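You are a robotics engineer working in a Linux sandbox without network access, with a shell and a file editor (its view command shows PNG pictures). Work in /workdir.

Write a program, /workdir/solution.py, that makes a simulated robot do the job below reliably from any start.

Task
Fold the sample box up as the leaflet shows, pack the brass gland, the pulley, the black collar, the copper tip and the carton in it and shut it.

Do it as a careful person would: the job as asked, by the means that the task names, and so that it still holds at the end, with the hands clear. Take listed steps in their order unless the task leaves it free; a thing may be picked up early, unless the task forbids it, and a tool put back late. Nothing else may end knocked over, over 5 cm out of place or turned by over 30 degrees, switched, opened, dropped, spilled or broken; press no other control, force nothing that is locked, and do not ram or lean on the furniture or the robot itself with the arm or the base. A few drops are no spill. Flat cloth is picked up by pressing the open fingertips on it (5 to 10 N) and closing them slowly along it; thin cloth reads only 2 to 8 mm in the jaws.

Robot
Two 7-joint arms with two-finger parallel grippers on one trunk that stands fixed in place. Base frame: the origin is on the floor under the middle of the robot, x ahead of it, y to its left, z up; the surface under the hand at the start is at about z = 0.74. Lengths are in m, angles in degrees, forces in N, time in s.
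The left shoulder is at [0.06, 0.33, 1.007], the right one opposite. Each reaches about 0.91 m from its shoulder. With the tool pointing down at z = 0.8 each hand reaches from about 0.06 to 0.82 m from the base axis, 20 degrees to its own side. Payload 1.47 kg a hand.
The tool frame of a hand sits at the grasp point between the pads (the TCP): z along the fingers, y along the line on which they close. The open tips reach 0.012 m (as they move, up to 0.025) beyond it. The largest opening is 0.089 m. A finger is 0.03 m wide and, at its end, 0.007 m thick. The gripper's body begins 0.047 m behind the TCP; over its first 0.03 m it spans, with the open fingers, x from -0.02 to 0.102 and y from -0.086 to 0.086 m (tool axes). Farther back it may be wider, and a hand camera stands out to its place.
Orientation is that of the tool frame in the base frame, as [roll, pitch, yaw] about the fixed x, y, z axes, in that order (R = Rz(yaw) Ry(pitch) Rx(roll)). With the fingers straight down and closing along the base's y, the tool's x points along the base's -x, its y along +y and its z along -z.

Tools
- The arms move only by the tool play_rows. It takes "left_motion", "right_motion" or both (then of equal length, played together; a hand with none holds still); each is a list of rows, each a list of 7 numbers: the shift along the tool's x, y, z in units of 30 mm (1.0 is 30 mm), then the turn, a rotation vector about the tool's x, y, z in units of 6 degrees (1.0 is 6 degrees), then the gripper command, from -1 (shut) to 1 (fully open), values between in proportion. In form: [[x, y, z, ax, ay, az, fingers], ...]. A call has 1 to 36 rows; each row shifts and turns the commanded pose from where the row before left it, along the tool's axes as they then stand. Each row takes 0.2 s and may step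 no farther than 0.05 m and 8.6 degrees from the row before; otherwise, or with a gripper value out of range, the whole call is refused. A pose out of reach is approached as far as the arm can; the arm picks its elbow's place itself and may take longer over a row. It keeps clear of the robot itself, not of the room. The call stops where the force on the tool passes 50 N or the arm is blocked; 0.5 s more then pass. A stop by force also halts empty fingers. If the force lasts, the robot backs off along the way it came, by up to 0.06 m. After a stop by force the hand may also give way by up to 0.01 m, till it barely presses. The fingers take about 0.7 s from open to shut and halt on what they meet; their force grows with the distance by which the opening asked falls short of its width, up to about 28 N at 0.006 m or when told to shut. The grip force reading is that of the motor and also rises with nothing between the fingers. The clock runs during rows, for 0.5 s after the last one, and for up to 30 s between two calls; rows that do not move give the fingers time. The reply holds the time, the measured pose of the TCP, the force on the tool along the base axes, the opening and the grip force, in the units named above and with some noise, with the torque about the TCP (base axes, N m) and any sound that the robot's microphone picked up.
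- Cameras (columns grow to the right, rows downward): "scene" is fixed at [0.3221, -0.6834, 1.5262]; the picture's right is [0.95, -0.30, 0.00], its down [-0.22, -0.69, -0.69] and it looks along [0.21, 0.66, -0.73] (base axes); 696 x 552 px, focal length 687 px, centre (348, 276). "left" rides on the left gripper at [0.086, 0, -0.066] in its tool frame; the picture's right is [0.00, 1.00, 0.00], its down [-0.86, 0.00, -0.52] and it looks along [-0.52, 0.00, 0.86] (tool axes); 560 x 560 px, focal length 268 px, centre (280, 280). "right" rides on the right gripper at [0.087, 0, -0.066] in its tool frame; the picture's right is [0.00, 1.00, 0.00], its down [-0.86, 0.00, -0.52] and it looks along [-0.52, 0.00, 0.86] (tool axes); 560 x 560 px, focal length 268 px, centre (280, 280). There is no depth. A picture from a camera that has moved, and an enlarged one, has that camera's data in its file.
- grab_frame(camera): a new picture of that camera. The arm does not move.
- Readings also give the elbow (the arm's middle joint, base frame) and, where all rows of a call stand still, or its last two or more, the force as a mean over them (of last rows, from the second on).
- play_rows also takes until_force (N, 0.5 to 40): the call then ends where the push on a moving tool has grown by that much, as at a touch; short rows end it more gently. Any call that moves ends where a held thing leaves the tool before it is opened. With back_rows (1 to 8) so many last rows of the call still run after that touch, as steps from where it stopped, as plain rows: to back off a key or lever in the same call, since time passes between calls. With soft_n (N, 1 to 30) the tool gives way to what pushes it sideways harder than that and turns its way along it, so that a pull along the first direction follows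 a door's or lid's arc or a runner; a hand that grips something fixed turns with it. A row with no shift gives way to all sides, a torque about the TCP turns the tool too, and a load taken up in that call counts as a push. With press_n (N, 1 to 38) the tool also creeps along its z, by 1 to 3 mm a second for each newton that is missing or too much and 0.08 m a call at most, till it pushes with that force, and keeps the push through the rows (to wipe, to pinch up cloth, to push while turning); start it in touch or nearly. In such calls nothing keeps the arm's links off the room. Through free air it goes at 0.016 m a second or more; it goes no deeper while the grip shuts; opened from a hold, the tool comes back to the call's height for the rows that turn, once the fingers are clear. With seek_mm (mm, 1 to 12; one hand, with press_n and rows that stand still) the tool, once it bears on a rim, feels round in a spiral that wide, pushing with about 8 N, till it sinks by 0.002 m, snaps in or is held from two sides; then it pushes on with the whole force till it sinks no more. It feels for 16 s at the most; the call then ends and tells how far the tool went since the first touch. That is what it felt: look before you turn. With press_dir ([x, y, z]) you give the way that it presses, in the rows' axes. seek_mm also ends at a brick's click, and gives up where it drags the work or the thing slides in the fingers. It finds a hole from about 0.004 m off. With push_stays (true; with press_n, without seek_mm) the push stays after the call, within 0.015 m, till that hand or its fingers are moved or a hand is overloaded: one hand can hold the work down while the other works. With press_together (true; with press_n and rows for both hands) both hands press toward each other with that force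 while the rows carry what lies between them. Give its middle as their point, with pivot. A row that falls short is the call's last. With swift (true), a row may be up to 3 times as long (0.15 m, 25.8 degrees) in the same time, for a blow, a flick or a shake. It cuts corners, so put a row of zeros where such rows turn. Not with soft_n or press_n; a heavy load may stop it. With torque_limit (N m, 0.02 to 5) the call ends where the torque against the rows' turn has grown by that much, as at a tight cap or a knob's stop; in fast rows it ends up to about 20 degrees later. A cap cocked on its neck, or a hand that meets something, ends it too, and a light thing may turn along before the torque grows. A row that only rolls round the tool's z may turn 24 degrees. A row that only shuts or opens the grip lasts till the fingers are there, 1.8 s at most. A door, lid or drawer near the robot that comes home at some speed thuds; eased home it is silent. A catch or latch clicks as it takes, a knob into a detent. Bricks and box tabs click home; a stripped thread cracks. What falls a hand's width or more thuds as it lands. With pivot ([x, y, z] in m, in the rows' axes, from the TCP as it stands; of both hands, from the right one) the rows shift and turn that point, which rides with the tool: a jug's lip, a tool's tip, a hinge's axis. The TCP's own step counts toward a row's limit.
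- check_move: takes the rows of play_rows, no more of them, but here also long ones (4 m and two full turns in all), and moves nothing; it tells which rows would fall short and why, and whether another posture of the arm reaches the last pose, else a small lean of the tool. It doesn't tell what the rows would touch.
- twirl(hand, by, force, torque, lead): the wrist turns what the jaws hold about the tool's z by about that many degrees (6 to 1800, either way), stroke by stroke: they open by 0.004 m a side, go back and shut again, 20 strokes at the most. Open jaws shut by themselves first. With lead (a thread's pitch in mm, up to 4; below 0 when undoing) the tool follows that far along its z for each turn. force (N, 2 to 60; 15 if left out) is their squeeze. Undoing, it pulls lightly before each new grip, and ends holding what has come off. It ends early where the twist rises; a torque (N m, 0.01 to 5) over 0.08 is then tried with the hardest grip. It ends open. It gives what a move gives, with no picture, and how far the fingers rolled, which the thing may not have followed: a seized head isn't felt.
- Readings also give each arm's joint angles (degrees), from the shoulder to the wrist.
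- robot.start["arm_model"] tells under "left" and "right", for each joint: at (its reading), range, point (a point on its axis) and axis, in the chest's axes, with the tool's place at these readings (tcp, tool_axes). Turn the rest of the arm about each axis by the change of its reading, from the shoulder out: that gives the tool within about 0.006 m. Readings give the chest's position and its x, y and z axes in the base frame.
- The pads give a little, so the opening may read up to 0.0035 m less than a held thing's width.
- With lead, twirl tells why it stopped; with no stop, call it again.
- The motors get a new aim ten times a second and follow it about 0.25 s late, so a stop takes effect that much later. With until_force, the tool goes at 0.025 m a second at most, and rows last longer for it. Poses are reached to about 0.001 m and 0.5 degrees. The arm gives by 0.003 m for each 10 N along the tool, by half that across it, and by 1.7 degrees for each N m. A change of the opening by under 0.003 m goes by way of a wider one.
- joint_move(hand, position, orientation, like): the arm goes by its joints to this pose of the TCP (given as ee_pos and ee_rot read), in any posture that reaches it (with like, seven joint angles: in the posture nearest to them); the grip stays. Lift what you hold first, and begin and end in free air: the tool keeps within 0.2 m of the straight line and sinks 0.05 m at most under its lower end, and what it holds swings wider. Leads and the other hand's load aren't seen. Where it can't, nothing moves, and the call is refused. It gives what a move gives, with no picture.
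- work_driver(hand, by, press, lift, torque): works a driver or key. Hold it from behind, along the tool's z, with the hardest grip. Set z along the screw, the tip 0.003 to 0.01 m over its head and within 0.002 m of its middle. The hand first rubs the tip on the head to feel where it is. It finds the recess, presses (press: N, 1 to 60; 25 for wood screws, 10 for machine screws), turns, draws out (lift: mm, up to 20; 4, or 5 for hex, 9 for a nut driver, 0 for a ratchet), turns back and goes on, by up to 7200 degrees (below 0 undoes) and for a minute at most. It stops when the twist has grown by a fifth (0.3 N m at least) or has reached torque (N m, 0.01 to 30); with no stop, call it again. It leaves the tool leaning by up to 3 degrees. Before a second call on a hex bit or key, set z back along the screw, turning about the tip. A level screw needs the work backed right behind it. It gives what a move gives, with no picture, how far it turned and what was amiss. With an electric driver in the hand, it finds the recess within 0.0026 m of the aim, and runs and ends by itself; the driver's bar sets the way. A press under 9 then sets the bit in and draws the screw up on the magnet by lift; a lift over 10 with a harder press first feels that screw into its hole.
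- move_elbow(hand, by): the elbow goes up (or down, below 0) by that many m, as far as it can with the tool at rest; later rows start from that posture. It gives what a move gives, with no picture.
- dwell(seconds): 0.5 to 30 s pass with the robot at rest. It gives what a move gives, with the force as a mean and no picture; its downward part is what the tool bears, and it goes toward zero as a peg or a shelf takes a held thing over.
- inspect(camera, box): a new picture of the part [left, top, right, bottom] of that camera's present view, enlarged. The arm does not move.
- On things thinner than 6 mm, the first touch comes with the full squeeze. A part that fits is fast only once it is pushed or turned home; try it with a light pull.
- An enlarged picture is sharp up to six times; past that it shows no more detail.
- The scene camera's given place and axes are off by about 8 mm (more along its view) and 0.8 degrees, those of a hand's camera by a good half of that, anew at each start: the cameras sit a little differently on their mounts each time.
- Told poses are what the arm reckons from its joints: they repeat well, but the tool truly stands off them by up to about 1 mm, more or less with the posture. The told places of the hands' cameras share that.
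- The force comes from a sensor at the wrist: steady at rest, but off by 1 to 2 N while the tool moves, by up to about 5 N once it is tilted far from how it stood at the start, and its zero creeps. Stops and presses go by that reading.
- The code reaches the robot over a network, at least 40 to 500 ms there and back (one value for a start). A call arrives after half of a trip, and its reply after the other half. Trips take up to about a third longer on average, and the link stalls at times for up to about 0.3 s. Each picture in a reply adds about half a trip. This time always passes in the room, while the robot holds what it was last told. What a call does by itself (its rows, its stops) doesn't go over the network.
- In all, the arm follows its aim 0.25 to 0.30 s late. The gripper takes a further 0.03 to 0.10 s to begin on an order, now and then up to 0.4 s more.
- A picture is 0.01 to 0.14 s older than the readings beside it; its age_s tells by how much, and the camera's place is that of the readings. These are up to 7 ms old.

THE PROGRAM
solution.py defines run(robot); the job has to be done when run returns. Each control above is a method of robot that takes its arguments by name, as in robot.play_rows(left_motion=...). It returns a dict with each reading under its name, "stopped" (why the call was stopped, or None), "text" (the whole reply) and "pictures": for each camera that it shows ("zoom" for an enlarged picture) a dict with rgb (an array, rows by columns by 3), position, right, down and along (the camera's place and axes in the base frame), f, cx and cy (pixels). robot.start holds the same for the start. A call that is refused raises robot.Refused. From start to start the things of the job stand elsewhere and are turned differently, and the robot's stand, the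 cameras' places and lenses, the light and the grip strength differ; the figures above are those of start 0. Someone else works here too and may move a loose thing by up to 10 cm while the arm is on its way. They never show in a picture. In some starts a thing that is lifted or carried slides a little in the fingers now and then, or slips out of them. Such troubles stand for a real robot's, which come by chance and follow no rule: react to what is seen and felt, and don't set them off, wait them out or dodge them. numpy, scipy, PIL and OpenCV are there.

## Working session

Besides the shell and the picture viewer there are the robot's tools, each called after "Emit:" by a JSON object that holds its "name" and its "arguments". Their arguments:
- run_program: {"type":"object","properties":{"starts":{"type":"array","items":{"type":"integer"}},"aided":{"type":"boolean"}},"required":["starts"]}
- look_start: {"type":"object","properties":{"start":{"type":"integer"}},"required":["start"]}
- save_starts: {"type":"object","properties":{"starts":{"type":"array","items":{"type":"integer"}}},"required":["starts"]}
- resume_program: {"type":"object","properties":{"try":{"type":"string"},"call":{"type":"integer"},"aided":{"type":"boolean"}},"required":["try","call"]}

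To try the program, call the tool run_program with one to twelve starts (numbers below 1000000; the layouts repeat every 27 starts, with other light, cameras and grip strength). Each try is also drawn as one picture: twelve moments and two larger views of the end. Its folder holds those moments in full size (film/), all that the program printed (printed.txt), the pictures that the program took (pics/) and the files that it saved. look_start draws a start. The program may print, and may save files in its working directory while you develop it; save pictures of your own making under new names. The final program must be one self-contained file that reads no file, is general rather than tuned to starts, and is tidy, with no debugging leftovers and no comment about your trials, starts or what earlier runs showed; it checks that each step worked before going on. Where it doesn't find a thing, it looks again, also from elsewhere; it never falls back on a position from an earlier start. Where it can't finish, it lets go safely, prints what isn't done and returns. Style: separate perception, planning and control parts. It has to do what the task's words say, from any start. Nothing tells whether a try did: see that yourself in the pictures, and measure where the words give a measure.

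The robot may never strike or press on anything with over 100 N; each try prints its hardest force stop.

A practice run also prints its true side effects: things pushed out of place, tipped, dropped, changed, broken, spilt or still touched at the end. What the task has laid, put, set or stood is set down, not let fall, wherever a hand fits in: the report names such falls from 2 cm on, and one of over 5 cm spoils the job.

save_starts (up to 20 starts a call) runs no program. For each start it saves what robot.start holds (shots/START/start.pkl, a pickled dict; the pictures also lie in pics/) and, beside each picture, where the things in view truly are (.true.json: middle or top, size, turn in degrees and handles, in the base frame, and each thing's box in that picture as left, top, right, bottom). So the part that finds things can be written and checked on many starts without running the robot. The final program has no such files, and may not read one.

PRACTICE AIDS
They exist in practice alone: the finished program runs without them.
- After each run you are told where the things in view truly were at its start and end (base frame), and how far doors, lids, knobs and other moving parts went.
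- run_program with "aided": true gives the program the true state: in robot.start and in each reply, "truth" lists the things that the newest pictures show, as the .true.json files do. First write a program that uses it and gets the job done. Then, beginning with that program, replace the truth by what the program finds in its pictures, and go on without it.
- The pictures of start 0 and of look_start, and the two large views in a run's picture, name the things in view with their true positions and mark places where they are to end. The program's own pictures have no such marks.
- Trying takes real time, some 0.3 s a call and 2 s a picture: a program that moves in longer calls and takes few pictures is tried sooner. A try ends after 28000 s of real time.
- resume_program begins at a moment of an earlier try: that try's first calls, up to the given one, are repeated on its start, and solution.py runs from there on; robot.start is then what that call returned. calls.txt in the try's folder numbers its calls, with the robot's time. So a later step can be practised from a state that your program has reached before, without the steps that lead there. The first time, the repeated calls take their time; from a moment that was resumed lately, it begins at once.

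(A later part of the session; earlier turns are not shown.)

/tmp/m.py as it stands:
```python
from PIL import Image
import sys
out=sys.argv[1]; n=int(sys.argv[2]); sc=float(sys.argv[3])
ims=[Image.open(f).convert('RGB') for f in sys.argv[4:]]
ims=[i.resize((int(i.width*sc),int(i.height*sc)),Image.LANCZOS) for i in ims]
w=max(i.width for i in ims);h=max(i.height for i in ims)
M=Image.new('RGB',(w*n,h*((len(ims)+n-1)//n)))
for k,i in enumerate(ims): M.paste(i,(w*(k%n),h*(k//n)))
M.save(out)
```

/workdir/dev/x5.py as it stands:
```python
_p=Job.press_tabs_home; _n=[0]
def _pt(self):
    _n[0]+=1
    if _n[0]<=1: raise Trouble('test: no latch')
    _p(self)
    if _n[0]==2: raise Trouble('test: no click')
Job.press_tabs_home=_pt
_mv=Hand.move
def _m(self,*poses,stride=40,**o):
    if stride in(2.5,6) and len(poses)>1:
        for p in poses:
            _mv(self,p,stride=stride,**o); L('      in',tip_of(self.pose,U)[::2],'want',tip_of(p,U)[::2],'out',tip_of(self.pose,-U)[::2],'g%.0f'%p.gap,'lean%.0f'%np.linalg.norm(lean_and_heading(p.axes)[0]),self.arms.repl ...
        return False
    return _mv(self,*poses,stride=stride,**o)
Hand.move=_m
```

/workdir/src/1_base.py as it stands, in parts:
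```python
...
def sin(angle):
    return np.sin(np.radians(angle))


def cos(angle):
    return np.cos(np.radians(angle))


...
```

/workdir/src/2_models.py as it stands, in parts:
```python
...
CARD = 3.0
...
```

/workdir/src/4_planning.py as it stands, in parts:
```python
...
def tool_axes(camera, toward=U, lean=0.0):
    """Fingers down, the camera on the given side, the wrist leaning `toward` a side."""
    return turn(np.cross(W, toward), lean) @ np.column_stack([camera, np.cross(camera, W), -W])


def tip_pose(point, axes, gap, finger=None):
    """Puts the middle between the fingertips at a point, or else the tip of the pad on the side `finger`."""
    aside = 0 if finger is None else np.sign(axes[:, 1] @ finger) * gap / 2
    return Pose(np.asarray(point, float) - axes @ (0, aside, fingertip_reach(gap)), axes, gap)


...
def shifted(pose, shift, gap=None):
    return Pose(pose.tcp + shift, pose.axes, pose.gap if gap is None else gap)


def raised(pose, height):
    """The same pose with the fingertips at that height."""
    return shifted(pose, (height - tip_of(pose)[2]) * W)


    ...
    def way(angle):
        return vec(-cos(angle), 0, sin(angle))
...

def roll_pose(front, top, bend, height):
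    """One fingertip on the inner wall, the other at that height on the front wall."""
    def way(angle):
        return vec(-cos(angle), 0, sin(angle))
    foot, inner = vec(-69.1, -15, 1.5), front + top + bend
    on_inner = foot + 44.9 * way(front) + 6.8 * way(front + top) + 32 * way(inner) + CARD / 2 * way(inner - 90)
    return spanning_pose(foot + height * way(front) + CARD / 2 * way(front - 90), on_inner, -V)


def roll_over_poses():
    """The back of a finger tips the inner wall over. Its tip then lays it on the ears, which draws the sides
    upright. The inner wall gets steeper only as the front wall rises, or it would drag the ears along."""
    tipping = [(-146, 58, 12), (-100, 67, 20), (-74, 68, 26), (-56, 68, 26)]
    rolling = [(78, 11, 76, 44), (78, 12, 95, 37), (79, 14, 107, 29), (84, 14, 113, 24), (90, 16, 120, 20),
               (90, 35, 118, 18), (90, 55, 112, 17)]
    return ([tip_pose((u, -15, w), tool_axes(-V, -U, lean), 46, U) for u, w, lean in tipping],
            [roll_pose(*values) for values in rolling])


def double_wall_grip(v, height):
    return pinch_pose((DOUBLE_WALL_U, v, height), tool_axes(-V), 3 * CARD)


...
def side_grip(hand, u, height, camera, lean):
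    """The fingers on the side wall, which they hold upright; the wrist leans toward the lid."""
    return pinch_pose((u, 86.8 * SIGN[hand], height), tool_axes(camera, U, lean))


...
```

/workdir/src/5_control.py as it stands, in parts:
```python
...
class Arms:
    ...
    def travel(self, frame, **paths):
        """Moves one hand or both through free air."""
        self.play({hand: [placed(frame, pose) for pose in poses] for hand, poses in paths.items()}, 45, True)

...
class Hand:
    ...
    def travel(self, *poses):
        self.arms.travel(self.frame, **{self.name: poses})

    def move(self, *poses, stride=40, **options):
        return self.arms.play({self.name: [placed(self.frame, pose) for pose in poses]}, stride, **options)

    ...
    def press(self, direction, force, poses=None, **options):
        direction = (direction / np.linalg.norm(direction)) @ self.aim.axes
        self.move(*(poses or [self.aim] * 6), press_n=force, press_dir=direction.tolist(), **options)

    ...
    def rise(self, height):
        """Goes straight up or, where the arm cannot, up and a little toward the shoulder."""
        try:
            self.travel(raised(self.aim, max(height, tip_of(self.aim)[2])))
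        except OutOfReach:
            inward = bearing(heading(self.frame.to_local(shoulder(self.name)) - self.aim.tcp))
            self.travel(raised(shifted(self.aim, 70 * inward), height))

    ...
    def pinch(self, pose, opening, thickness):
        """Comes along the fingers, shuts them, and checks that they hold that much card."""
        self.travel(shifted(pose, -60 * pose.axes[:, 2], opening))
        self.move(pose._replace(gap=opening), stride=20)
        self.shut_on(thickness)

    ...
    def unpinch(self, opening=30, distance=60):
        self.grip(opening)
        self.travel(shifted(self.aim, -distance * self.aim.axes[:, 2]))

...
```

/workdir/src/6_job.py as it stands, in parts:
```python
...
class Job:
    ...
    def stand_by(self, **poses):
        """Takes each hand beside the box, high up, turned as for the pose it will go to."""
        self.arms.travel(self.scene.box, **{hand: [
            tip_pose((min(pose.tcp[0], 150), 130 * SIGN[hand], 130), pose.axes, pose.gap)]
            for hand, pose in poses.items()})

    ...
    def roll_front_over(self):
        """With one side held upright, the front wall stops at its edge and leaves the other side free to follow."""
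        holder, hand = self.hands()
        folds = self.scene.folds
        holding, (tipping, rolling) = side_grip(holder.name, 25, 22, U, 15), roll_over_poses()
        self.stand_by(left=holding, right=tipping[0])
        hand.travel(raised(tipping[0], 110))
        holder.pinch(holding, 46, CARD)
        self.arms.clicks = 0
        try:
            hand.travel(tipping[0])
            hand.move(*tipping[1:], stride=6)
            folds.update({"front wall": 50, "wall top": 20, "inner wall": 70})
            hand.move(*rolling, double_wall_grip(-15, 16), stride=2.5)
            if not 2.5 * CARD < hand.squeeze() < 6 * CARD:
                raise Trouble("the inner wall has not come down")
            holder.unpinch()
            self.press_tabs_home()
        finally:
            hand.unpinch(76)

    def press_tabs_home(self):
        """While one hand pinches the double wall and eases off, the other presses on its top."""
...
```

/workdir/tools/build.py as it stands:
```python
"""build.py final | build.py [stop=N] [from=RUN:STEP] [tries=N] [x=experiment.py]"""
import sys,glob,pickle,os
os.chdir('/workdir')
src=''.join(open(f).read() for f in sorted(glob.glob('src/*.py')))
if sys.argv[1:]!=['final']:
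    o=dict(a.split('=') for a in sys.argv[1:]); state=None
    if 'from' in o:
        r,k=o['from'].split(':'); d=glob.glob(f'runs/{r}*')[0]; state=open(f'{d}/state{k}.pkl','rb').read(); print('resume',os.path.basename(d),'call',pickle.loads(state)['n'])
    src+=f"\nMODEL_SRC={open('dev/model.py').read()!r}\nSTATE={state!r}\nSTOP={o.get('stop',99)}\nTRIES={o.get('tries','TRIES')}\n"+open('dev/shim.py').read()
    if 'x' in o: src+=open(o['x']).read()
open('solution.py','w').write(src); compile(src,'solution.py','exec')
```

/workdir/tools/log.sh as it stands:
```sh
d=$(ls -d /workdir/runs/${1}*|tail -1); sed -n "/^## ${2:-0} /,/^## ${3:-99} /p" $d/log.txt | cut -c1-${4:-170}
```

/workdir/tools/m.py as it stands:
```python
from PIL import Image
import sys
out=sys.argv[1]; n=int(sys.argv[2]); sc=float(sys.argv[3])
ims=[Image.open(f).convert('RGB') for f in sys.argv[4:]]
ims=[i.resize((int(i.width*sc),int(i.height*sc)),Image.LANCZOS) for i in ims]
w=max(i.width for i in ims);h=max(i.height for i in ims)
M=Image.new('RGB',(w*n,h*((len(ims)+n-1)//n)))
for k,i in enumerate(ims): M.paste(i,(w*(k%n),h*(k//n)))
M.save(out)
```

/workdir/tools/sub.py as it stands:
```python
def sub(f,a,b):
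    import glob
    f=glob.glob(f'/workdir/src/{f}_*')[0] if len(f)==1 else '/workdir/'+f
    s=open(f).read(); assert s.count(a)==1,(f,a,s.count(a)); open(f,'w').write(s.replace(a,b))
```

Emit:
{"name": "resume_program", "arguments": {"try": "078_start13", "call": 221, "aided": true}}

```text
start 13: the program ran to its end; ended at 463 s after 4 calls; force stops 0; side effects: sample box roll is still touched; sample box inner is still touched; sample box left side is still touched; picture: runs/080_start13/film.png
truly, at the start (base frame, m): sample box middle [0.599, -0.067, 0.741], turned -73.0 degrees; brass gland middle [0.643, 0.357, 0.753], turned -108.0 degrees; sample box inside top [0.601, -0.067, 0.743], turned -73.0 degrees; pulley middle [0.499, 0.159, 0.75], turned 112.0 degrees; black collar middle [0.394, 0.138, 0.749], turned -75.0 degrees; copper tip middle [0.647, -0.228, 0.755], turned -119.0 degrees; carton middle [0.46, -0.284, 0.751], turned 92.0 degrees; sample box inner wall middle [0.462, -0.109, 0.741], turned to 0.0 degrees (shut 90.0, open 0.0); sample box wall top middle [0.486, -0.101, 0.741], turned to -0.0 degrees (shut 90.0, open 0.0); sample box right front ear middle [0.54, -0.199, 0.741], turned to -0.0 degrees (shut 90.0, open 0.0); sample box front wall middle [0.511, -0.094, 0.741], turned to -0.0 degrees (shut 90.0, open 0.0); sample box left front ear middle [0.477, 0.01, 0.741], turned to -0.0 degrees (shut 90.0, open 0.0); sample box left side middle [0.567, 0.037, 0.741], turned to 0.0 degrees (shut 90.0, open 0.0); sample box right side middle [0.631, -0.172, 0.741], turned to 0.0 degrees (shut 90.0, open 0.0); sample box left back ear middle [0.655, 0.063, 0.741], turned to 0.0 degrees (shut 90.0, open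 0.0); sample box right back ear middle [0.718, -0.145, 0.741], turned to 0.0 degrees (shut 90.0, open 0.0)
truly, at the end (base frame, m): sample box middle [0.508, -0.001, 0.741], turned -89.0 degrees; sample box inside top [0.51, -0.001, 0.743], turned -89.0 degrees; pulley middle [0.583, 0.237, 0.75], turned 106.0 degrees; black collar middle [0.393, 0.237, 0.749], turned -75.0 degrees; copper tip middle [0.647, -0.228, 0.755], turned -119.0 degrees; carton middle [0.46, -0.284, 0.751], turned 92.0 degrees; sample box wall top middle [0.443, -0.002, 0.789], turned to 38.3 degrees (shut 90.0, open 0.0); sample box inner wall middle [0.467, -0.002, 0.787], turned to 60.9 degrees (shut 90.0, open 0.0); sample box left side middle [0.506, 0.086, 0.764], turned to 89.9 degrees (shut 90.0, open 0.0); sample box front wall middle [0.44, -0.002, 0.764], turned to 91.9 degrees (shut 90.0, open 0.0); sample box left back ear middle [0.571, 0.062, 0.764], turned to 93.7 degrees (shut 90.0, open 0.0); sample box right front ear middle [0.46, -0.066, 0.765], turned to 123.2 degrees (shut 90.0, open 0.0); sample box left front ear middle [0.458, 0.061, 0.764], turned to 124.9 degrees (shut 90.0, open 0.0); sample box right side middle [0.51, -0.089, 0.764], turned to 86.5 degrees (shut 90.0, open 0.0); sample box back wall middle [0.6, 0.001, 0.741], turned to 0.0 degrees (shut 90.0, open 0.0); sample box right back ear middle [0.573, -0.062, 0.765], turned to 94.7 degrees (shut 90.0, open 0.0)
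truly, parts that move: sample box inner wall turns from 90 (shut) to 0 (open) degrees: 0 at the start, 0 to 125.7 on the way, 60.9 at the end; sample box wall top turns from 90 (shut) to 0 (open) degrees: -0 at the start, -0 to 58.6 on the way, 38.3 at the end; sample box right front ear turns from 90 (shut) to 0 (open) degrees: -0 at the start, -0 to 123.2 on the way, 123.2 at the end; sample box front wall turns from 90 (shut) to 0 (open) degrees: -0 at the start, -0 to 92.1 on the way, 91.9 at the end; sample box left front ear turns from 90 (shut) to 0 (open) degrees: -0 at the start, -0 to 133.9 on the way, 124.9 at the end; sample box left side turns from 90 (shut) to 0 (open) degrees: 0 at the start, 0 to 90.1 on the way, 89.9 at the end; sample box right side turns from 90 (shut) to 0 (open) degrees: 0 at the start, 0 to 87.7 on the way, 86.5 at the end; sample box left back ear turns from 90 (shut) to 0 (open) degrees: 0 at the start, 0 to 93.8 on the way, 93.7 at the end
```

```bash
cd /workdir && grep -E "front|inner|top|side" runs/080*/log.txt | cut -c1-230; python3 tools/m.py /tmp/a.png 2 1 runs/080_start13/s0.png runs/080_start13/s1.png
```

```text
sample box inside {'size': [0.146, 0.101]}
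sample box wall top {'centre': [0.443, -0.002, 0.789], 'now': 38.3}
sample box inner wall {'centre': [0.467, -0.002, 0.787], 'now': 60.7}
sample box left side {'centre': [0.506, 0.086, 0.764], 'now': 89.9}
sample box front wall {'centre': [0.44, -0.002, 0.764], 'now': 91.9}
sample box right front ear {'centre': [0.46, -0.066, 0.765], 'now': 123.2}
sample box left front ear {'centre': [0.458, 0.062, 0.764], 'now': 126.0}
sample box right side {'centre': [0.51, -0.089, 0.764], 'now': 86.3}
```

View /tmp/a.png

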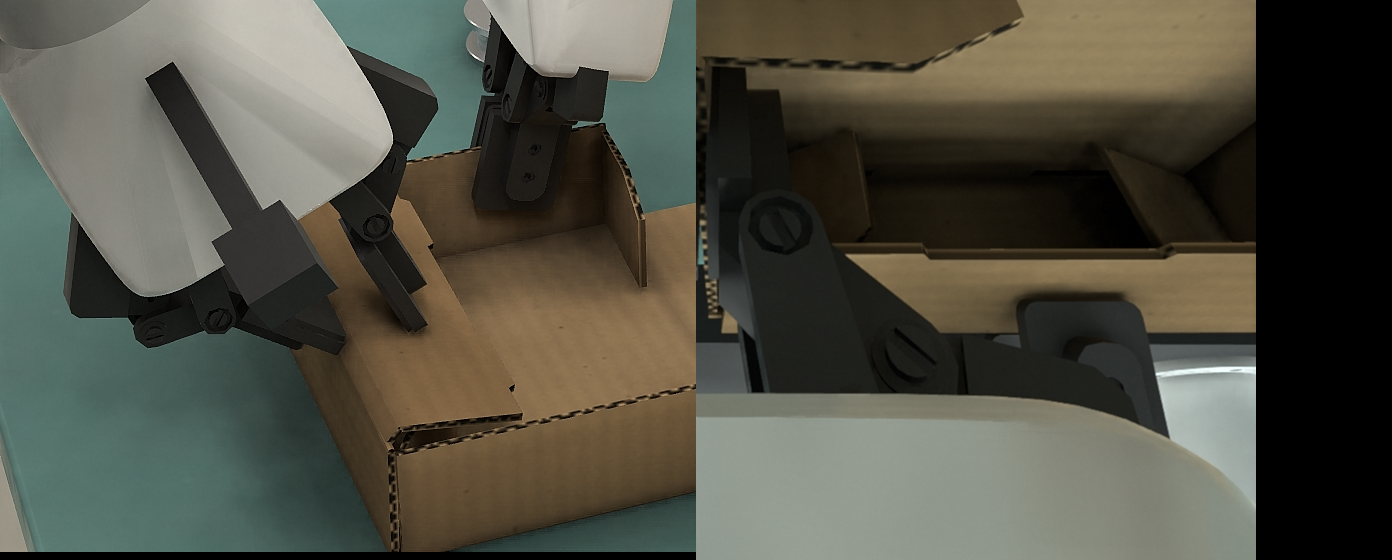

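```bash
cd /workdir && cat > /tmp/e.py <<'EOF'
exec(open('/workdir/tools/sub.py').read())
sub('4','''def roll_pose(''','''def ears_press(side_angle):
    """A fingertip on the upper edge of each back ear, with the sides at that angle."""
    v, w = 86.6 - 45.5 * sin(side_angle) + 35.9 * cos(side_angle), 45.5 * cos(side_angle) + 35.9 * sin(side_angle)
    return tip_pose((63, 0, w), tool_axes(U, U, 8), min(2 * v - 12, 89))


def roll_pose(''')
sub('4','''    rolling = [(78, 11, 76, 44), (78, 12, 95, 37), (79, 14, 107, 29), (84, 14, 113, 24), (90, 16, 120, 20),
               (90, 35, 118, 18), (90, 55, 112, 17)]''','''    rolling = [(74, 11, 80, 43), (76, 12, 97, 37), (79, 14, 107, 29), (83, 14, 113, 24), (87, 16, 121, 20),
               (90, 35, 118, 18), (90, 55, 112, 17)]''')
sub('6','''        holding, (tipping, rolling) = side_grip(holder.name, 25, 22, U, 15), roll_over_poses()
        self.stand_by(left=holding, right=tipping[0])
        hand.travel(raised(tipping[0], 110))
        holder.pinch(holding, 46, CARD)
''','''        holding, (tipping, rolling) = [ears_press(angle) for angle in (76, 80, 85, 90)], roll_over_poses()
        self.stand_by(left=holding[0], right=tipping[0])
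        hand.travel(raised(tipping[0], 110))
        holder.travel(raised(holding[0], 110), raised(holding[0], 60))
        holder.move(*holding, stride=2.5)
        holder.press(-W, 20, push_stays=True)
''')
sub('6','''            holder.unpinch()
            self.press_tabs_home()''','''            holder.move(shifted(holder.aim, 30 * W))
            holder.rise(100)
            self.press_tabs_home()''')
EOF
python3 /tmp/e.py; python3 tools/build.py from=072_start13:7 stop=9 tries=3 x=dev/x5.py
```

```text
resume 072_start13 call 177
```

Emit:
{"name": "resume_program", "arguments": {"try": "072_start13", "call": 177, "aided": true}}

```text
start 13: the program ran to its end; ended at 580 s after 103 calls; force stops 0; side effects: none; picture: runs/081_start13/film.png
truly, at the start (base frame, m): sample box middle [0.599, -0.067, 0.741], turned -73.0 degrees; brass gland middle [0.643, 0.357, 0.753], turned -108.0 degrees; sample box inside top [0.601, -0.067, 0.743], turned -73.0 degrees; pulley middle [0.499, 0.159, 0.75], turned 112.0 degrees; black collar middle [0.394, 0.138, 0.749], turned -75.0 degrees; copper tip middle [0.647, -0.228, 0.755], turned -119.0 degrees; carton middle [0.46, -0.284, 0.751], turned 92.0 degrees; sample box inner wall middle [0.462, -0.109, 0.741], turned to 0.0 degrees (shut 90.0, open 0.0); sample box wall top middle [0.486, -0.101, 0.741], turned to -0.0 degrees (shut 90.0, open 0.0); sample box right front ear middle [0.54, -0.199, 0.741], turned to -0.0 degrees (shut 90.0, open 0.0); sample box front wall middle [0.511, -0.094, 0.741], turned to -0.0 degrees (shut 90.0, open 0.0); sample box left front ear middle [0.477, 0.01, 0.741], turned to -0.0 degrees (shut 90.0, open 0.0); sample box left side middle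 [0.567, 0.037, 0.741], turned to 0.0 degrees (shut 90.0, open 0.0); sample box right side middle [0.631, -0.172, 0.741], turned to 0.0 degrees (shut 90.0, open 0.0); sample box left back ear middle [0.655, 0.063, 0.741], turned to 0.0 degrees (shut 90.0, open 0.0); sample box right back ear middle [0.718, -0.145, 0.741], turned to 0.0 degrees (shut 90.0, open 0.0)
truly, at the end (base frame, m): sample box middle [0.529, 0.003, 0.742], turned -90.0 degrees; brass gland middle [0.643, 0.357, 0.753], turned -108.0 degrees; sample box inside top [0.531, 0.003, 0.743], turned -90.0 degrees; pulley middle [0.583, 0.237, 0.75], turned 106.0 degrees; black collar middle [0.393, 0.237, 0.749], turned -75.0 degrees; copper tip middle [0.647, -0.228, 0.755], turned -119.0 degrees; carton middle [0.46, -0.284, 0.751], turned 92.0 degrees; sample box left side middle [0.53, 0.094, 0.764], turned to 77.5 degrees (shut 90.0, open 0.0); sample box right side middle [0.529, -0.089, 0.763], turned to 74.6 degrees (shut 90.0, open 0.0); sample box left back ear middle [0.593, 0.069, 0.769], turned to 95.1 degrees (shut 90.0, open 0.0); sample box right back ear middle [0.592, -0.065, 0.77], turned to 95.2 degrees (shut 90.0, open 0.0); sample box left front ear middle [0.463, 0.067, 0.77], turned to 87.2 degrees (shut 90.0, open 0.0); sample box right front ear middle [0.466, -0.062, 0.771], turned to 94.9 degrees (shut 90.0, open 0.0); sample box inner wall middle [0.453, 0.004, 0.792], turned to 76.2 degrees (shut 90.0, open 0.0); sample box back wall middle [0.621, 0.002, 0.742], turned to -0.0 degrees (shut 90.0, open 0.0); sample box right lid wing middle [0.71, -0.097, 0.742], turned to 0.0 degrees (shut 90.0, open 0.0)
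truly, parts that move: sample box inner wall turns from 90 (shut) to 0 (open) degrees: 0 at the start, 0 to 134.1 on the way, 76.2 at the end; sample box wall top turns from 90 (shut) to 0 (open) degrees: -0 at the start, -0 to 59.3 on the way, 28.9 at the end; sample box right front ear turns from 90 (shut) to 0 (open) degrees: -0 at the start, -0 to 128.2 on the way, 94.9 at the end; sample box front wall turns from 90 (shut) to 0 (open) degrees: -0 at the start, -0 to 91.8 on the way, 52.9 at the end; sample box left front ear turns from 90 (shut) to 0 (open) degrees: -0 at the start, -0 to 122.6 on the way, 87.2 at the end; sample box left side turns from 90 (shut) to 0 (open) degrees: 0 at the start, 0 to 92 on the way, 77.5 at the end; sample box right side turns from 90 (shut) to 0 (open) degrees: 0 at the start, 0 to 92.5 on the way, 74.6 at the end; sample box left back ear turns from 90 (shut) to 0 (open) degrees: 0 at the start, 0 to 123.8 on the way, 95.1 at the end
lock the front wall: test: no latch
lock the front wall: the inner wall has not come down
lock the front wall: the inner wall has not come down
FAILED at 7 lock the front wall
```

```bash
cd /workdir && sh tools/log.sh 081 7 8 150 | grep -E "PRINT|FIT|##|wt=|iw=|s=|be=|P20|click|CLEAR|  in " | sed 's/ J\[[^]]*\]//; s/  */ /g' | head -70
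```

```text
## 7 lock the front wall (resume at call 177)
178 377s L(64,130,130)g87.6 R(-173,-130,130)g46.0 lbe=94 ls=76 iw=40 rfe=95 lfe=95 wt=6 fw=35 box(-1,1;0.1) 
180 381s L(62,-0,59)g87.6 rbe=95 rs=74 box(-1,1;0.2) 
181 383s L(63,-1,47)g88.0 F(0,0,3) rs=76 box(-1,-1;0.6) 
 in [62.7 47.6] want [63. 45.8] out [62.6 47.4] g89 lean8 0.2
182 389s L(63,-1,46)g84.0 F(-0,0,3) ls=79 rs=79 box(-1,-1;0.6) 
 in [62.8 45.6] want [63. 43.3] out [62.7 45.5] g84 lean8 0.1
183 391s L(63,-0,41)g76.0 F(-1,0,3) ls=85 rs=85 box(-1,-1;0.6) 
 in [62.9 41.4] want [63. 39.7] out [62.9 41.4] g77 lean8 0.0
184 392s L(63,-1,37)g69.2 F(-1,-0,3) ls=90 rs=90 box(-1,-1;0.6) 
 in [62.8 37.1] want [63. 35.9] out [62.7 37.1] g70 lean8 0.0
185 394s L(66,-3,26)g73.2 F(0,-0,12) P20 rs=92 ls=92 box(-1,-1;0.6) 
186 396s R(-167,-17,84)g46.0 F(1,-1,-2) LEFT-TOOL lbe=110 rbe=111 ls=78 rs=76 box(5,-1;0.5) 
187 397s R(-169,-14,54)g46.0 lbe=119 rbe=120 rs=74 box(12,-1;0.6) 
188 400s R(-121,-15,59)g46.0 iw=50 fw=40 box(12,-1;0.6) 
 in [-99.3 67.1] want [-100. 67.] out [-142.6 51.4] g46 lean20 0.0
189 402s R(-95,-14,59)g46.0 F(-1,0,1) iw=60 wt=9 fw=54 box(12,-1;0.6) 
 in [-73.9 68.8] want [-74. 68.] out [-115.3 48.6] g46 lean26 0.2
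190 403s R(-76,-15,58)g46.0 iw=63 fw=68 box(12,-1;0.6) 
 in [-55.6 68.6] want [-56. 68.] out [-97. 48.4] g46 lean26 0.0
191 405s R(-66,-14,53)g36.4 F(-1,-1,2) wt=13 iw=74 box(12,-1;0.6) 
 in [-50.8 62.6] want [-51.5 61.2] out [-81.9 43.7] g36 lean31 0.4
192 407s R(-61,-14,48)g36.8 F(-0,-2,8) wt=15 iw=85 fw=72 rfe=101 box(12,-1;0.6) 
 in [-44.3 55.5] want [-48.2 50.6] out [-77.9 40.7] g34 lean23 1.9
193 409s R(-55,-14,46)g34.4 F(2,-5,19) fw=77 rfe=108 lfe=102 rs=76 box(12,-1;0.6) 
 in [-39.3 53.7] want [-46.7 42.8] out [-70.4 38.9] g32 lean24 6.8
194 410s R(-50,-14,44)g35.2 F(5,-5,21) fw=83 rfe=116 rbe=122 lfe=109 rs=80 box(12,-1;0.6) 
 in [-34.7 51.6] want [-45.3 38.1] out [-66.2 36. ] g31 lean25 7.7
195 412s R(-47,-13,44)g30.4 F(-1,-1,3) LEFT-TOOL wt=13 iw=89 rfe=99 lbe=121 lfe=112 rs=82 box(12,-0;0.4) 
196 415s R(-47,-13,43)g30.4 LEFT-TOOL iw=91 fw=85 rfe=95 box(12,-0;0.4) 
197 417s R(-47,-13,43)g29.6 F(-2,0,2) LEFT-TOOL iw=94 lfe=102 box(12,-0;0.1) 
198 420s R(-48,-13,42)g29.6 F(-1,0,2) LEFT-TOOL iw=96 rfe=92 rbe=124 lfe=100 box(12,-0;0.1) 
199 422s R(-48,-13,42)g29.2 F(-1,-1,2) LEFT-TOOL iw=98 fw=83 rfe=90 box(12,-0;0.1) 
200 424s R(-49,-13,41)g28.8 LEFT-TOOL iw=100 rfe=88 lbe=123 lfe=95 box(12,-0;0.1) 
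201 426s R(-51,-13,36)g30.0 F(8,-1,12) iw=109 rs=85 box(12,-0;-0.1) 
 in [-36.8 41.7] want [-45.9 31.8] out [-64.3 29.8] g28 lean22 6.8
202 428s R(-55,-14,27)g22.8 F(5,1,6) wt=16 iw=134 fw=90 rfe=90 lfe=90 rs=88 box(9,-1;-0.3) 
 in [-43.7 29.9] want [-49.3 24.1] out [-65.9 24.7] g22 lean12 2.9
203 430s R(-54,-13,27)g17.6 F(8,0,9) wt=22 box(9,-1;-0.3) 
 in [-45.4 27.8] want [-54.9 19.5] out [-62.9 26.4] g16 lean3 4.5
204 431s R(-55,-13,26)g14.4 F(11,-1,12) wt=31 iw=131 box(8,-1;-0.3) 
 in [-48.2 26. ] want [-65.8 16.6] out [-62.6 25.7] g0 lean0 28.1
205 433s R(-56,-13,25)g12.4 F(10,0,9) wt=40 iw=129 box(8,-1;-0.3) 
206 434s R(-57,-13,23)g10.8 F(9,0,8) wt=48 iw=126 rs=90 box(8,-1;-0.3) 
207 436s R(-58,-13,22)g9.2 F(10,2,6) wt=56 iw=123 box(7,-1;-0.3) 
208 437s R(-58,-13,22)g9.2 F(9,2,5) wt=58 iw=121 box(7,-1;-0.3) 
209 438s L(62,-0,32)g70.0 lbe=118 rbe=118 box(4,-1;-0.1 tilt1) 
210 440s L(62,-0,99)g70.0 lbe=95 rbe=95 box(4,-0;-0.1 tilt1) 
211 442s R(-62,-13,30)g75.6 iw=76 fw=52 wt=31 rfe=88 lfe=88 rs=78 box(0,-1;-0.3) 
PRINT lock the front wall: test: no latch
 FIT True n465 a0.93 [513.8 -2.3 0.8] {'left side': 80, 'right side': 78, 'front wall': 59, 'inner wall': 98} box(-1,0;0.4)
 in [63.5 46.4] want [63. 45.8] out [63.4 46.6] g89 lean8 0.2
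 in [63.5 46.3] want [63. 43.3] out [63.4 46.5] g84 lean8 0.1
224 472s L(63,-1,41)g76.8 F(-0,0,3) rs=86 ls=86 box(-1,0;0.2) 
 in [63.4 40.6] want [63. 39.7] out [63.3 40.7] g77 lean8 0.0
225 474s L(63,-1,37)g70.0 F(-0,0,3) rs=90 ls=90 box(-1,0;0.2) 
 in [63.1 36.9] want [63. 35.9] out [62.9 37. ] g70 lean8 0.1
226 476s L(66,-2,27)g72.8 F(-0,0,13) P20 rs=92 ls=92 box(-1,0;0.2) 
227 478s R(-169,-15,53)g48.0 rbe=124 lbe=121 rs=76 ls=76 box(16,1;0.4) 
 in [-99.3 67.1] want [-100. 67.] out [-143.9 50.6] g46 lean20 0.1
 in [-73.2 68.3] want [-74. 68.] out [-116.4 47.3] g46 lean26 0.2
 in [-54.9 68.9] want [-56. 68.] out [-98.1 47.9] g46 lean26 0.0
 in [-51.2 61.3] want [-51.5 61.2] out [-82. 42.6] g36 lean31 0.2
 in [-44.9 55.4] want [-48.2 50.6] out [-78.6 40.5] g34 lean23 2.5
233 490s R(-57,-15,46)g36.0 F(-2,-7,20) iw=81 wt=28 fw=62 rfe=102 lfe=101 rs=78 box(16,1;0.4) 
 in [-41.2 54. ] want [-46.7 42.8] out [-73.8 38.8] g32 lean24 11.5
234 491s R(-54,-15,42)g34.4 F(3,-1,7) wt=32 iw=83 fw=65 rfe=108 rbe=127 lfe=107 rs=85 box(16,1;0.4) 
 in [-38.9 49.6] want [-45.3 38.1] out [-69.9 34.7] g31 lean25 6.4
235 492s R(-57,-15,39)g33.2 F(-1,-0,1) LEFT-TOOL wt=36 iw=87 fw=61 rfe=104 lbe=123 lfe=103 rs=91 box(16,1;0.4) 
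236 495s R(-55,-15,39)g32.8 F(-5,-9,26) wt=30 iw=93 fw=64 rfe=107 lfe=106 box(16,2;0.4) 
```

```bash
cd /workdir && cat > /tmp/e.py <<'EOF'
exec(open('/workdir/tools/sub.py').read())
sub('6','''        holder.press(-W, 20, push_stays=True)
''','')
sub('4','tip_pose((63, 0, w), tool_axes(U, U, 8)','tip_pose((63, 0, w), tool_axes(U)')
EOF
python3 /tmp/e.py; sed -i 's/if stride in(2.5,6) and len(poses)>1:/if stride in(2.5,6) and len(poses)>1 and self.name=="right":/' dev/x5.py; python3 tools/build.py from=072_start13:7 stop=9 tries=3 x=dev/x5.py
```

```text
resume 072_start13 call 177
```

Emit:
{"name": "resume_program", "arguments": {"try": "072_start13", "call": 177, "aided": true}}

```text
start 13: the program ran to its end; ended at 511 s after 72 calls; force stops 0; side effects: none; picture: runs/082_start13/film.png
truly, at the start (base frame, m): sample box middle [0.599, -0.067, 0.741], turned -73.0 degrees; brass gland middle [0.643, 0.357, 0.753], turned -108.0 degrees; sample box inside top [0.601, -0.067, 0.743], turned -73.0 degrees; pulley middle [0.499, 0.159, 0.75], turned 112.0 degrees; black collar middle [0.394, 0.138, 0.749], turned -75.0 degrees; copper tip middle [0.647, -0.228, 0.755], turned -119.0 degrees; carton middle [0.46, -0.284, 0.751], turned 92.0 degrees; sample box inner wall middle [0.462, -0.109, 0.741], turned to 0.0 degrees (shut 90.0, open 0.0); sample box wall top middle [0.486, -0.101, 0.741], turned to -0.0 degrees (shut 90.0, open 0.0); sample box right front ear middle [0.54, -0.199, 0.741], turned to -0.0 degrees (shut 90.0, open 0.0); sample box front wall middle [0.511, -0.094, 0.741], turned to -0.0 degrees (shut 90.0, open 0.0); sample box left front ear middle [0.477, 0.01, 0.741], turned to -0.0 degrees (shut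 90.0, open 0.0); sample box left side middle [0.567, 0.037, 0.741], turned to 0.0 degrees (shut 90.0, open 0.0); sample box right side middle [0.631, -0.172, 0.741], turned to 0.0 degrees (shut 90.0, open 0.0); sample box left back ear middle [0.655, 0.063, 0.741], turned to 0.0 degrees (shut 90.0, open 0.0); sample box right back ear middle [0.718, -0.145, 0.741], turned to 0.0 degrees (shut 90.0, open 0.0)
truly, at the end (base frame, m): sample box middle [0.567, -0.001, 0.742], turned -89.0 degrees; brass gland middle [0.643, 0.357, 0.753], turned -108.0 degrees; sample box inside top [0.568, -0.001, 0.743], turned -89.0 degrees; pulley middle [0.583, 0.237, 0.75], turned 106.0 degrees; black collar middle [0.393, 0.237, 0.749], turned -75.0 degrees; copper tip middle [0.647, -0.228, 0.755], turned -119.0 degrees; carton middle [0.46, -0.284, 0.751], turned 92.0 degrees; sample box right side middle [0.569, -0.093, 0.764], turned to 77.8 degrees (shut 90.0, open 0.0); sample box left side middle [0.565, 0.09, 0.764], turned to 77.9 degrees (shut 90.0, open 0.0); sample box right front ear middle [0.502, -0.066, 0.77], turned to 88.4 degrees (shut 90.0, open 0.0); sample box left back ear middle [0.629, 0.066, 0.769], turned to 94.7 degrees (shut 90.0, open 0.0); sample box right back ear middle [0.632, -0.066, 0.769], turned to 94.7 degrees (shut 90.0, open 0.0); sample box left front ear middle [0.498, 0.06, 0.769], turned to 87.9 degrees (shut 90.0, open 0.0); sample box inner wall middle [0.457, -0.004, 0.783], turned to 62.6 degrees (shut 90.0, open 0.0); sample box front wall middle [0.476, -0.003, 0.75], turned to 20.8 degrees (shut 90.0, open 0.0); sample box wall top middle [0.453, -0.004, 0.76], turned to 23.7 degrees (shut 90.0, open 0.0)
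truly, parts that move: sample box inner wall turns from 90 (shut) to 0 (open) degrees: 0 at the start, 0 to 137.6 on the way, 62.6 at the end; sample box wall top turns from 90 (shut) to 0 (open) degrees: -0 at the start, -0 to 58.2 on the way, 23.7 at the end; sample box right front ear turns from 90 (shut) to 0 (open) degrees: -0 at the start, -0 to 94.9 on the way, 88.4 at the end; sample box front wall turns from 90 (shut) to 0 (open) degrees: -0 at the start, -0 to 90.8 on the way, 20.8 at the end; sample box left front ear turns from 90 (shut) to 0 (open) degrees: -0 at the start, -0 to 94.8 on the way, 87.9 at the end; sample box left side turns from 90 (shut) to 0 (open) degrees: 0 at the start, 0 to 91.4 on the way, 77.9 at the end; sample box right side turns from 90 (shut) to 0 (open) degrees: 0 at the start, 0 to 91.7 on the way, 77.8 at the end; sample box left back ear turns from 90 (shut) to 0 (open) degrees: 0 at the start, 0 to 116.7 on the way, 94.7 at the end
lock the front wall: test: no latch
lock the front wall: the inner wall has not come down
lock the front wall: the front wall stands at 78 degrees only
FAILED at 7 lock the front wall
```

```bash
cd /workdir && sh tools/log.sh 082 7 8 150 | grep -E "PRINT|FIT|##|wt=|iw=|s=|be=|P20|click|CLEAR" | sed 's/ J\[[^]]*\]//; s/  */ /g' | head -70
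```

```text
## 7 lock the front wall (resume at call 177)
178 377s L(63,129,129)g87.6 R(-173,-130,130)g46.0 lbe=94 ls=76 iw=40 rfe=95 lfe=95 wt=6 fw=35 box(-1,1;0.1) 
180 381s L(62,0,60)g87.6 rbe=95 rs=74 box(-1,1;0.2) 
181 389s L(63,-1,38)g70.0 F(-0,0,3) ls=90 rs=88 box(-1,-1;-0.1) 
183 393s R(-122,-14,59)g46.0 iw=51 wt=8 fw=51 box(-1,-1;0.0) 
184 395s R(-96,-15,58)g46.0 iw=58 wt=10 fw=65 lbe=96 box(1,-1;0.6) 
185 397s R(-77,-15,58)g46.0 F(-2,-0,1) iw=60 fw=76 lbe=98 rbe=98 box(3,-1;0.6) 
186 398s R(-67,-14,53)g36.4 F(-1,0,3) wt=12 iw=71 box(4,-1;0.4) 
187 400s R(-64,-14,46)g36.4 F(-1,-1,4) wt=15 iw=87 fw=78 box(4,-1;0.4) 
188 402s R(-61,-14,38)g32.8 F(-1,-1,4) iw=103 fw=80 box(4,-1;0.4) 
189 403s R(-59,-14,34)g32.8 F(-0,0,4) iw=108 fw=84 box(4,-1;0.4) 
190 405s R(-58,-14,30)g28.4 F(0,-1,5) iw=120 rfe=90 lfe=92 rs=90 box(4,-1;0.4) 
191 407s R(-58,-14,25)g22.0 F(2,-0,4) iw=133 fw=89 lfe=90 box(2,-1;0.6) 
192 409s R(-60,-14,23)g18.4 F(2,-1,7) wt=17 iw=138 fw=91 lbe=95 rbe=95 box(1,-1;0.6) 
193 410s R(-61,-14,23)g16.8 F(2,-1,8) wt=21 box(0,-1;0.1) 
194 412s R(-62,-14,23)g16.0 F(2,-1,8) wt=25 iw=135 box(0,-1;0.1) 
195 413s R(-62,-14,23)g15.6 F(1,-1,8) wt=27 box(0,-1;0.1) 
196 415s R(-62,-14,23)g15.2 F(1,-1,8) wt=29 box(0,-1;0.1) 
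197 416s R(-63,-14,23)g14.8 F(1,-1,8) iw=133 box(0,-1;0.1) 
198 417s R(-63,-14,22)g14.4 F(1,-1,7) wt=32 box(0,-1;0.1) 
199 419s R(-63,-14,22)g13.2 F(-1,-1,8) wt=37 iw=131 box(0,-1;0.1) 
200 421s R(-64,-14,22)g11.2 F(-4,-1,8) wt=45 iw=128 box(0,-1;0.1) 
201 422s R(-65,-14,21)g10.0 F(-2,-1,7) wt=52 iw=125 box(0,-1;0.1) 
202 423s R(-65,-14,21)g9.6 F(-1,-0,6) wt=55 iw=123 box(0,-1;0.1) 
204 426s L(62,0,66)g70.0 wt=58 iw=121 box(2,-1;0.6 tilt2) 
206 430s R(-65,-14,29)g75.6 iw=79 fw=52 wt=30 rfe=88 lfe=88 rs=78 box(-3,-1;0.1) 
PRINT lock the front wall: test: no latch
208 433s L(62,0,150)g70.0 ls=78 box(-3,-1;-0.1) 
 FIT True n432 a0.92 [510.3 -2.8 1.1] {'left side': 80, 'right side': 79, 'front wall': 59, 'inner wall': 100} box(-0,1;0.0)
217 459s L(63,-1,38)g69.6 F(0,0,4) rs=90 ls=88 box(-0,-0;0.1) 
222 468s R(-67,-15,52)g36.0 F(-2,-0,2) wt=32 fw=43 rbe=112 lbe=111 rs=92 box(16,-1;-0.0) 
223 470s R(-63,-15,44)g35.6 fw=34 rbe=115 lbe=115 rs=89 box(25,-1;-0.0) 
224 472s R(-62,-14,38)g32.8 F(-2,0,2) iw=83 fw=23 rbe=118 lbe=117 box(32,0;-0.0) 
225 474s R(-60,-15,33)g32.0 F(-1,0,1) iw=88 fw=16 rbe=108 lbe=96 rs=83 box(37,0;-0.0) 
226 475s R(-59,-15,28)g27.2 F(-1,-0,1) fw=8 rbe=95 rs=78 box(41,0;0.2 tilt1) 
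227 477s R(-60,-15,22)g22.0 iw=83 wt=30 fw=6 ls=78 box(44,-0;-0.0 tilt1) 
228 479s R(-63,-14,19)g15.2 iw=74 wt=27 fw=9 box(48,-0;-0.2 tilt1) 
229 480s R(-63,-14,19)g2.8 iw=58 wt=22 box(57,1;0.0 tilt1) 
232 485s R(-64,-15,27)g76.0 iw=63 wt=24 fw=21 box(57,1;0.0) 
233 486s R(-68,-15,86)g75.2 F(-3,0,-2) box(57,1;0.1) !!CLEAR 1
PRINT lock the front wall: the inner wall has not come down
 FIT True n316 a0.56 [521.8 -2.6 0.8] {'left side': 81, 'right side': 78, 'front wall': 95, 'inner wall': 108} box(45,1;0.3)
 FIT True n327 a0.53 [532.1 0.7 0.1] {'left side': 84, 'right side': 89, 'front wall': 78, 'inner wall': 94} box(35,-2;1.0)
PRINT lock the front wall: the front wall stands at 78 degrees only
 FIT True n343 a0.52 [529.6 0.9 -0. ] {'left side': 84, 'right side': 73, 'front wall': 80, 'inner wall': 92} box(37,-2;1.2)
PRINT FAILED at 7 lock the front wall
```

```bash
cd /workdir && cat > /tmp/e.py <<'EOF'
exec(open('/workdir/tools/sub.py').read())
sub('4','''    tipping = [(-146, 58, 12), (-100, 67, 20), (-74, 68, 26), (-56, 68, 26)]
    rolling = [(74, 11, 80, 43), (76, 12, 97, 37), (79, 14, 107, 29), (83, 14, 113, 24), (87, 16, 121, 20),
               (90, 35, 118, 18), (90, 55, 112, 17)]''','''    tipping = [(-146, 58, 12), (-100, 69, 20), (-77, 68, 26), (-69, 59, 26), (-57, 52, 24)]
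    rolling = [(79, 14, 107, 29), (84, 14, 113, 24), (88, 16, 121, 20), (90, 35, 118, 18), (90, 55, 112, 16)]''')
sub('4','+ 32 * way(inner)','+ 30 * way(inner)')
sub('6','double_wall_grip(-15, 16), stride=2.5','double_wall_grip(-15, 15), stride=2.5')
EOF
python3 /tmp/e.py; python3 tools/build.py from=072_start13:7 stop=9 tries=3 x=dev/x5.py; for d in runs/065* runs/070* runs/072*; do awk '/^## /{s=$2} /FIT/{print s, $4, $3}' $d/log.txt; done | sort -n -k1,1 -s | awk '{a=substr($2,2); n=substr($3,2); if(!($1 in m)||a<m[$1])m[$1]=a; if(!($1 in k)||n+0<k[$1])k[$1]=n+0} END{for(s in m) printf "%s:%s/%s ", s, m[s], k[s]}'
```

```text
resume 072_start13 call 177
1:0.08/63 2:0.87/326 3:0.91/343 4:0.89/309 5:0.87/280 6:0.89/279 7:0.83/440 8:0.88/275 9:0.89/260 10:0.84/250 11:0.78/239 12:0.49/160 13:0.52/167 14:0.55/154 15:0.48/167 16:0.54/167 17:0.51/165 18:0.52/161 19:0.52/165 
```

Emit:
{"name": "resume_program", "arguments": {"try": "072_start13", "call": 177, "aided": true}}

```text
start 13: the program ran to its end; ended at 542 s after 83 calls; force stops 0; side effects: none; picture: runs/083_start13/film.png
truly, at the start (base frame, m): sample box middle [0.599, -0.067, 0.741], turned -73.0 degrees; brass gland middle [0.643, 0.357, 0.753], turned -108.0 degrees; sample box inside top [0.601, -0.067, 0.743], turned -73.0 degrees; pulley middle [0.499, 0.159, 0.75], turned 112.0 degrees; black collar middle [0.394, 0.138, 0.749], turned -75.0 degrees; copper tip middle [0.647, -0.228, 0.755], turned -119.0 degrees; carton middle [0.46, -0.284, 0.751], turned 92.0 degrees; sample box inner wall middle [0.462, -0.109, 0.741], turned to 0.0 degrees (shut 90.0, open 0.0); sample box wall top middle [0.486, -0.101, 0.741], turned to -0.0 degrees (shut 90.0,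 open 0.0); sample box right front ear middle [0.54, -0.199, 0.741], turned to -0.0 degrees (shut 90.0, open 0.0); sample box front wall middle [0.511, -0.094, 0.741], turned to -0.0 degrees (shut 90.0, open 0.0); sample box left front ear middle [0.477, 0.01, 0.741], turned to -0.0 degrees (shut 90.0, open 0.0); sample box left side middle [0.567, 0.037, 0.741], turned to 0.0 degrees (shut 90.0, open 0.0); sample box right side middle [0.631, -0.172, 0.741], turned to 0.0 degrees (shut 90.0, open 0.0); sample box left back ear middle [0.655, 0.063, 0.741], turned to 0.0 degrees (shut 90.0, open 0.0); sample box right back ear middle [0.718, -0.145, 0.741], turned to 0.0 degrees (shut 90.0, open 0.0)
truly, at the end (base frame, m): sample box middle [0.39, 0.011, 0.742], turned -90.0 degrees; brass gland middle [0.643, 0.357, 0.753], turned -108.0 degrees; sample box inside top [0.392, 0.011, 0.743], turned -90.0 degrees; pulley middle [0.583, 0.237, 0.75], turned 106.0 degrees; black collar middle [0.393, 0.237, 0.749], turned -75.0 degrees; copper tip middle [0.647, -0.228, 0.755], turned -119.0 degrees; carton middle [0.46, -0.284, 0.751], turned 92.0 degrees; sample box left back ear middle [0.457, 0.071, 0.764], turned to 88.4 degrees (shut 90.0, open 0.0); sample box right back ear middle [0.454, -0.05, 0.764], turned to 94.9 degrees (shut 90.0, open 0.0); sample box left lid wing middle [0.571, 0.11, 0.742], turned to 0.0 degrees (shut 90.0, open 0.0); sample box right lid wing middle [0.571, -0.088, 0.742], turned to 0.0 degrees (shut 90.0, open 0.0); sample box left side middle [0.39, 0.097, 0.764], turned to 91.0 degrees (shut 90.0, open 0.0); sample box right side middle [0.39, -0.075, 0.764], turned to 90.9 degrees (shut 90.0, open 0.0); sample box back wall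 middle [0.482, 0.011, 0.742], turned to -0.1 degrees (shut 90.0, open 0.0); sample box lid middle [0.568, 0.011, 0.742], turned to 0.1 degrees (shut 90.0, open 0.0); sample box left front ear middle [0.324, 0.068, 0.764], turned to 89.6 degrees (shut 90.0, open 0.0)
truly, parts that move: sample box inner wall turns from 90 (shut) to 0 (open) degrees: 0 at the start, 0 to 137.9 on the way, 92.3 at the end; sample box wall top turns from 90 (shut) to 0 (open) degrees: -0 at the start, -0 to 88.9 on the way, 86.7 at the end; sample box right front ear turns from 90 (shut) to 0 (open) degrees: -0 at the start, -0 to 94.9 on the way, 89.6 at the end; sample box front wall turns from 90 (shut) to 0 (open) degrees: -0 at the start, -0 to 90.7 on the way, 89.4 at the end; sample box left front ear turns from 90 (shut) to 0 (open) degrees: -0 at the start, -0 to 96.8 on the way, 89.6 at the end; sample box left side turns from 90 (shut) to 0 (open) degrees: 0 at the start, 0 to 92 on the way, 91 at the end; sample box right side turns from 90 (shut) to 0 (open) degrees: 0 at the start, 0 to 91.7 on the way, 90.9 at the end; sample box left back ear turns from 90 (shut) to 0 (open) degrees: 0 at the start, 0 to 101.8 on the way, 88.4 at the end
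lock the front wall: test: no latch
lock the front wall: test: no click
reached 9
```

```bash
cd /workdir && sh tools/log.sh 083 7 8 150 | grep -E "PRINT|FIT|##|wt=|iw=|s=|be=|P20|click|CLEAR" | sed 's/ J\[[^]]*\]//; s/  */ /g' | head -70
```

```text
## 7 lock the front wall (resume at call 177)
178 377s L(63,129,129)g87.6 R(-173,-130,130)g46.0 lbe=94 ls=76 iw=40 rfe=95 lfe=95 wt=6 fw=35 box(-1,1;0.1) 
180 381s L(62,-0,59)g87.6 rbe=95 rs=74 box(-1,1;-0.1) 
181 388s L(63,-1,38)g70.0 F(0,0,3) ls=90 rs=89 box(-1,-1;-0.1) 
183 393s R(-122,-15,61)g46.0 iw=49 fw=52 box(-1,-1;-0.0) 
184 394s R(-98,-15,58)g46.0 F(-2,-0,0) iw=58 wt=10 fw=64 box(0,-1;0.6) 
185 396s R(-90,-14,50)g46.4 F(-1,-0,3) wt=13 iw=77 fw=66 box(0,-1;0.6) 
186 398s R(-78,-14,44)g46.4 F(-2,-1,4) wt=15 iw=86 fw=76 box(0,-1;0.6) 
187 400s R(-61,-14,39)g31.2 F(-0,-1,4) iw=97 fw=87 box(0,-1;0.1) 
188 401s R(-58,-14,35)g31.2 F(-1,-1,5) iw=103 fw=91 box(0,-1;0.1) 
189 403s R(-57,-14,29)g28.0 F(0,-1,4) iw=116 box(0,-1;0.1) 
190 405s R(-59,-14,24)g22.0 F(1,-1,4) iw=133 fw=89 rfe=90 lfe=90 box(0,-1;0.6) 
191 406s R(-60,-14,22)g18.4 F(2,-1,7) iw=138 fw=91 box(0,-1;0.1) 
192 409s R(-64,-14,20)g12.0 F(-0,-1,8) wt=44 iw=128 rs=91 box(0,-1;-0.1) 
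193 410s R(-65,-14,19)g10.4 F(-2,-2,8) wt=51 iw=125 box(0,-1;-0.1) 
194 412s R(-65,-14,19)g9.6 F(-0,-1,7) wt=55 iw=123 box(0,-1;-0.1) 
196 414s R(-65,-14,18)g9.2 F(-1,-1,8) wt=57 box(0,-1;-0.1) 
197 416s L(62,-0,66)g70.0 iw=121 box(0,-1;-0.1 tilt2) 
198 417s L(62,-0,101)g70.0 wt=59 box(0,-0;-0.1 tilt2) 
199 419s R(-66,-14,26)g75.6 iw=77 fw=52 wt=31 rfe=88 lfe=88 rs=78 box(-5,-1;-0.1) 
PRINT lock the front wall: test: no latch
201 422s L(63,-0,150)g70.0 ls=78 box(-5,-1;-0.1) 
 FIT True n429 a0.92 [509.2 -2. 1.1] {'left side': 80, 'right side': 78, 'front wall': 59, 'inner wall': 100} box(-1,-0;0.1)
210 446s L(63,0,38)g69.6 F(0,-0,3) rs=89 ls=89 box(-1,-0;0.1) 
215 455s R(-77,-15,43)g45.6 iw=82 wt=33 fw=57 box(-1,-0;0.0) 
216 458s R(-62,-15,38)g31.6 iw=88 fw=68 rbe=102 lbe=102 rs=91 box(7,-0;0.0) 
217 459s R(-58,-15,35)g31.6 F(-2,-1,7) wt=35 iw=90 fw=72 lfe=97 ls=92 box(7,-0;0.0) 
218 461s R(-55,-14,35)g30.8 F(-1,-2,14) wt=27 iw=98 fw=75 rbe=104 lbe=95 box(9,1;-0.2) 
219 463s R(-54,-13,36)g28.8 F(-0,-4,22) wt=14 iw=111 fw=79 box(9,1;-0.2) 
220 465s R(-53,-13,35)g28.4 F(5,-4,24) wt=12 iw=114 fw=81 box(9,1;-0.4) 
221 466s R(-52,-13,36)g26.8 F(5,-5,29) wt=7 iw=121 fw=84 box(9,1;-0.4) 
223 470s R(-52,-13,33)g25.6 F(9,-2,23) iw=124 rfe=90 box(8,1;-0.4) 
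224 472s R(-65,-16,15)g13.6 wt=42 iw=128 fw=91 rbe=92 lbe=84 lfe=90 box(-1,-0;0.0) 
225 473s R(-65,-15,15)g9.6 F(-0,1,-2) wt=54 iw=124 rbe=94 lbe=87 box(1,-0;0.0) 
226 474s R(-65,-15,15)g9.2 F(-0,0,-2) wt=56 iw=122 box(1,-0;0.0) 
228 477s L(64,0,67)g69.6 wt=58 box(2,-0;-0.2 tilt2) 
230 481s L(-61,59,61)g0.0 box(0,-0;-0.1 tilt2) !!CLEAR 1
231 484s L(-65,61,52)g0.0 F(3,-2,34) P30 wt=60 iw=120 box(-1,-0;-0.1 tilt3) 
232 486s R(-66,-15,15)g9.6 F(-1,2,-4) wt=68 iw=112 box(0,1;0.1 tilt3) 
234 489s R(-66,-15,15)g9.6 F(-2,2,-4) wt=82 iw=98 box(-1,1;0.7 tilt3) heard: click, click 
235 491s R(-67,-15,15)g13.2 wt=89 iw=92 box(-1,2;0.9 tilt4) 
236 493s L(-62,60,60)g0.0 iw=90 fw=89 box(-3,2;0.9) 
PRINT lock the front wall: test: no click
 FIT True n374 a0.96 [508.9 -0.6 1.9] {'left side': 93, 'right side': 92, 'front wall': 93, 'inner wall': 108} box(-1,1;0.1)
 FIT True n499 a0.99 [508.7 -0.6 1.9] {'left side': 93, 'right side': 92, 'front wall': 91, 'inner wall': 94} box(-1,1;0.1)
## 8 pull the box nearer (resume at call 249)
```

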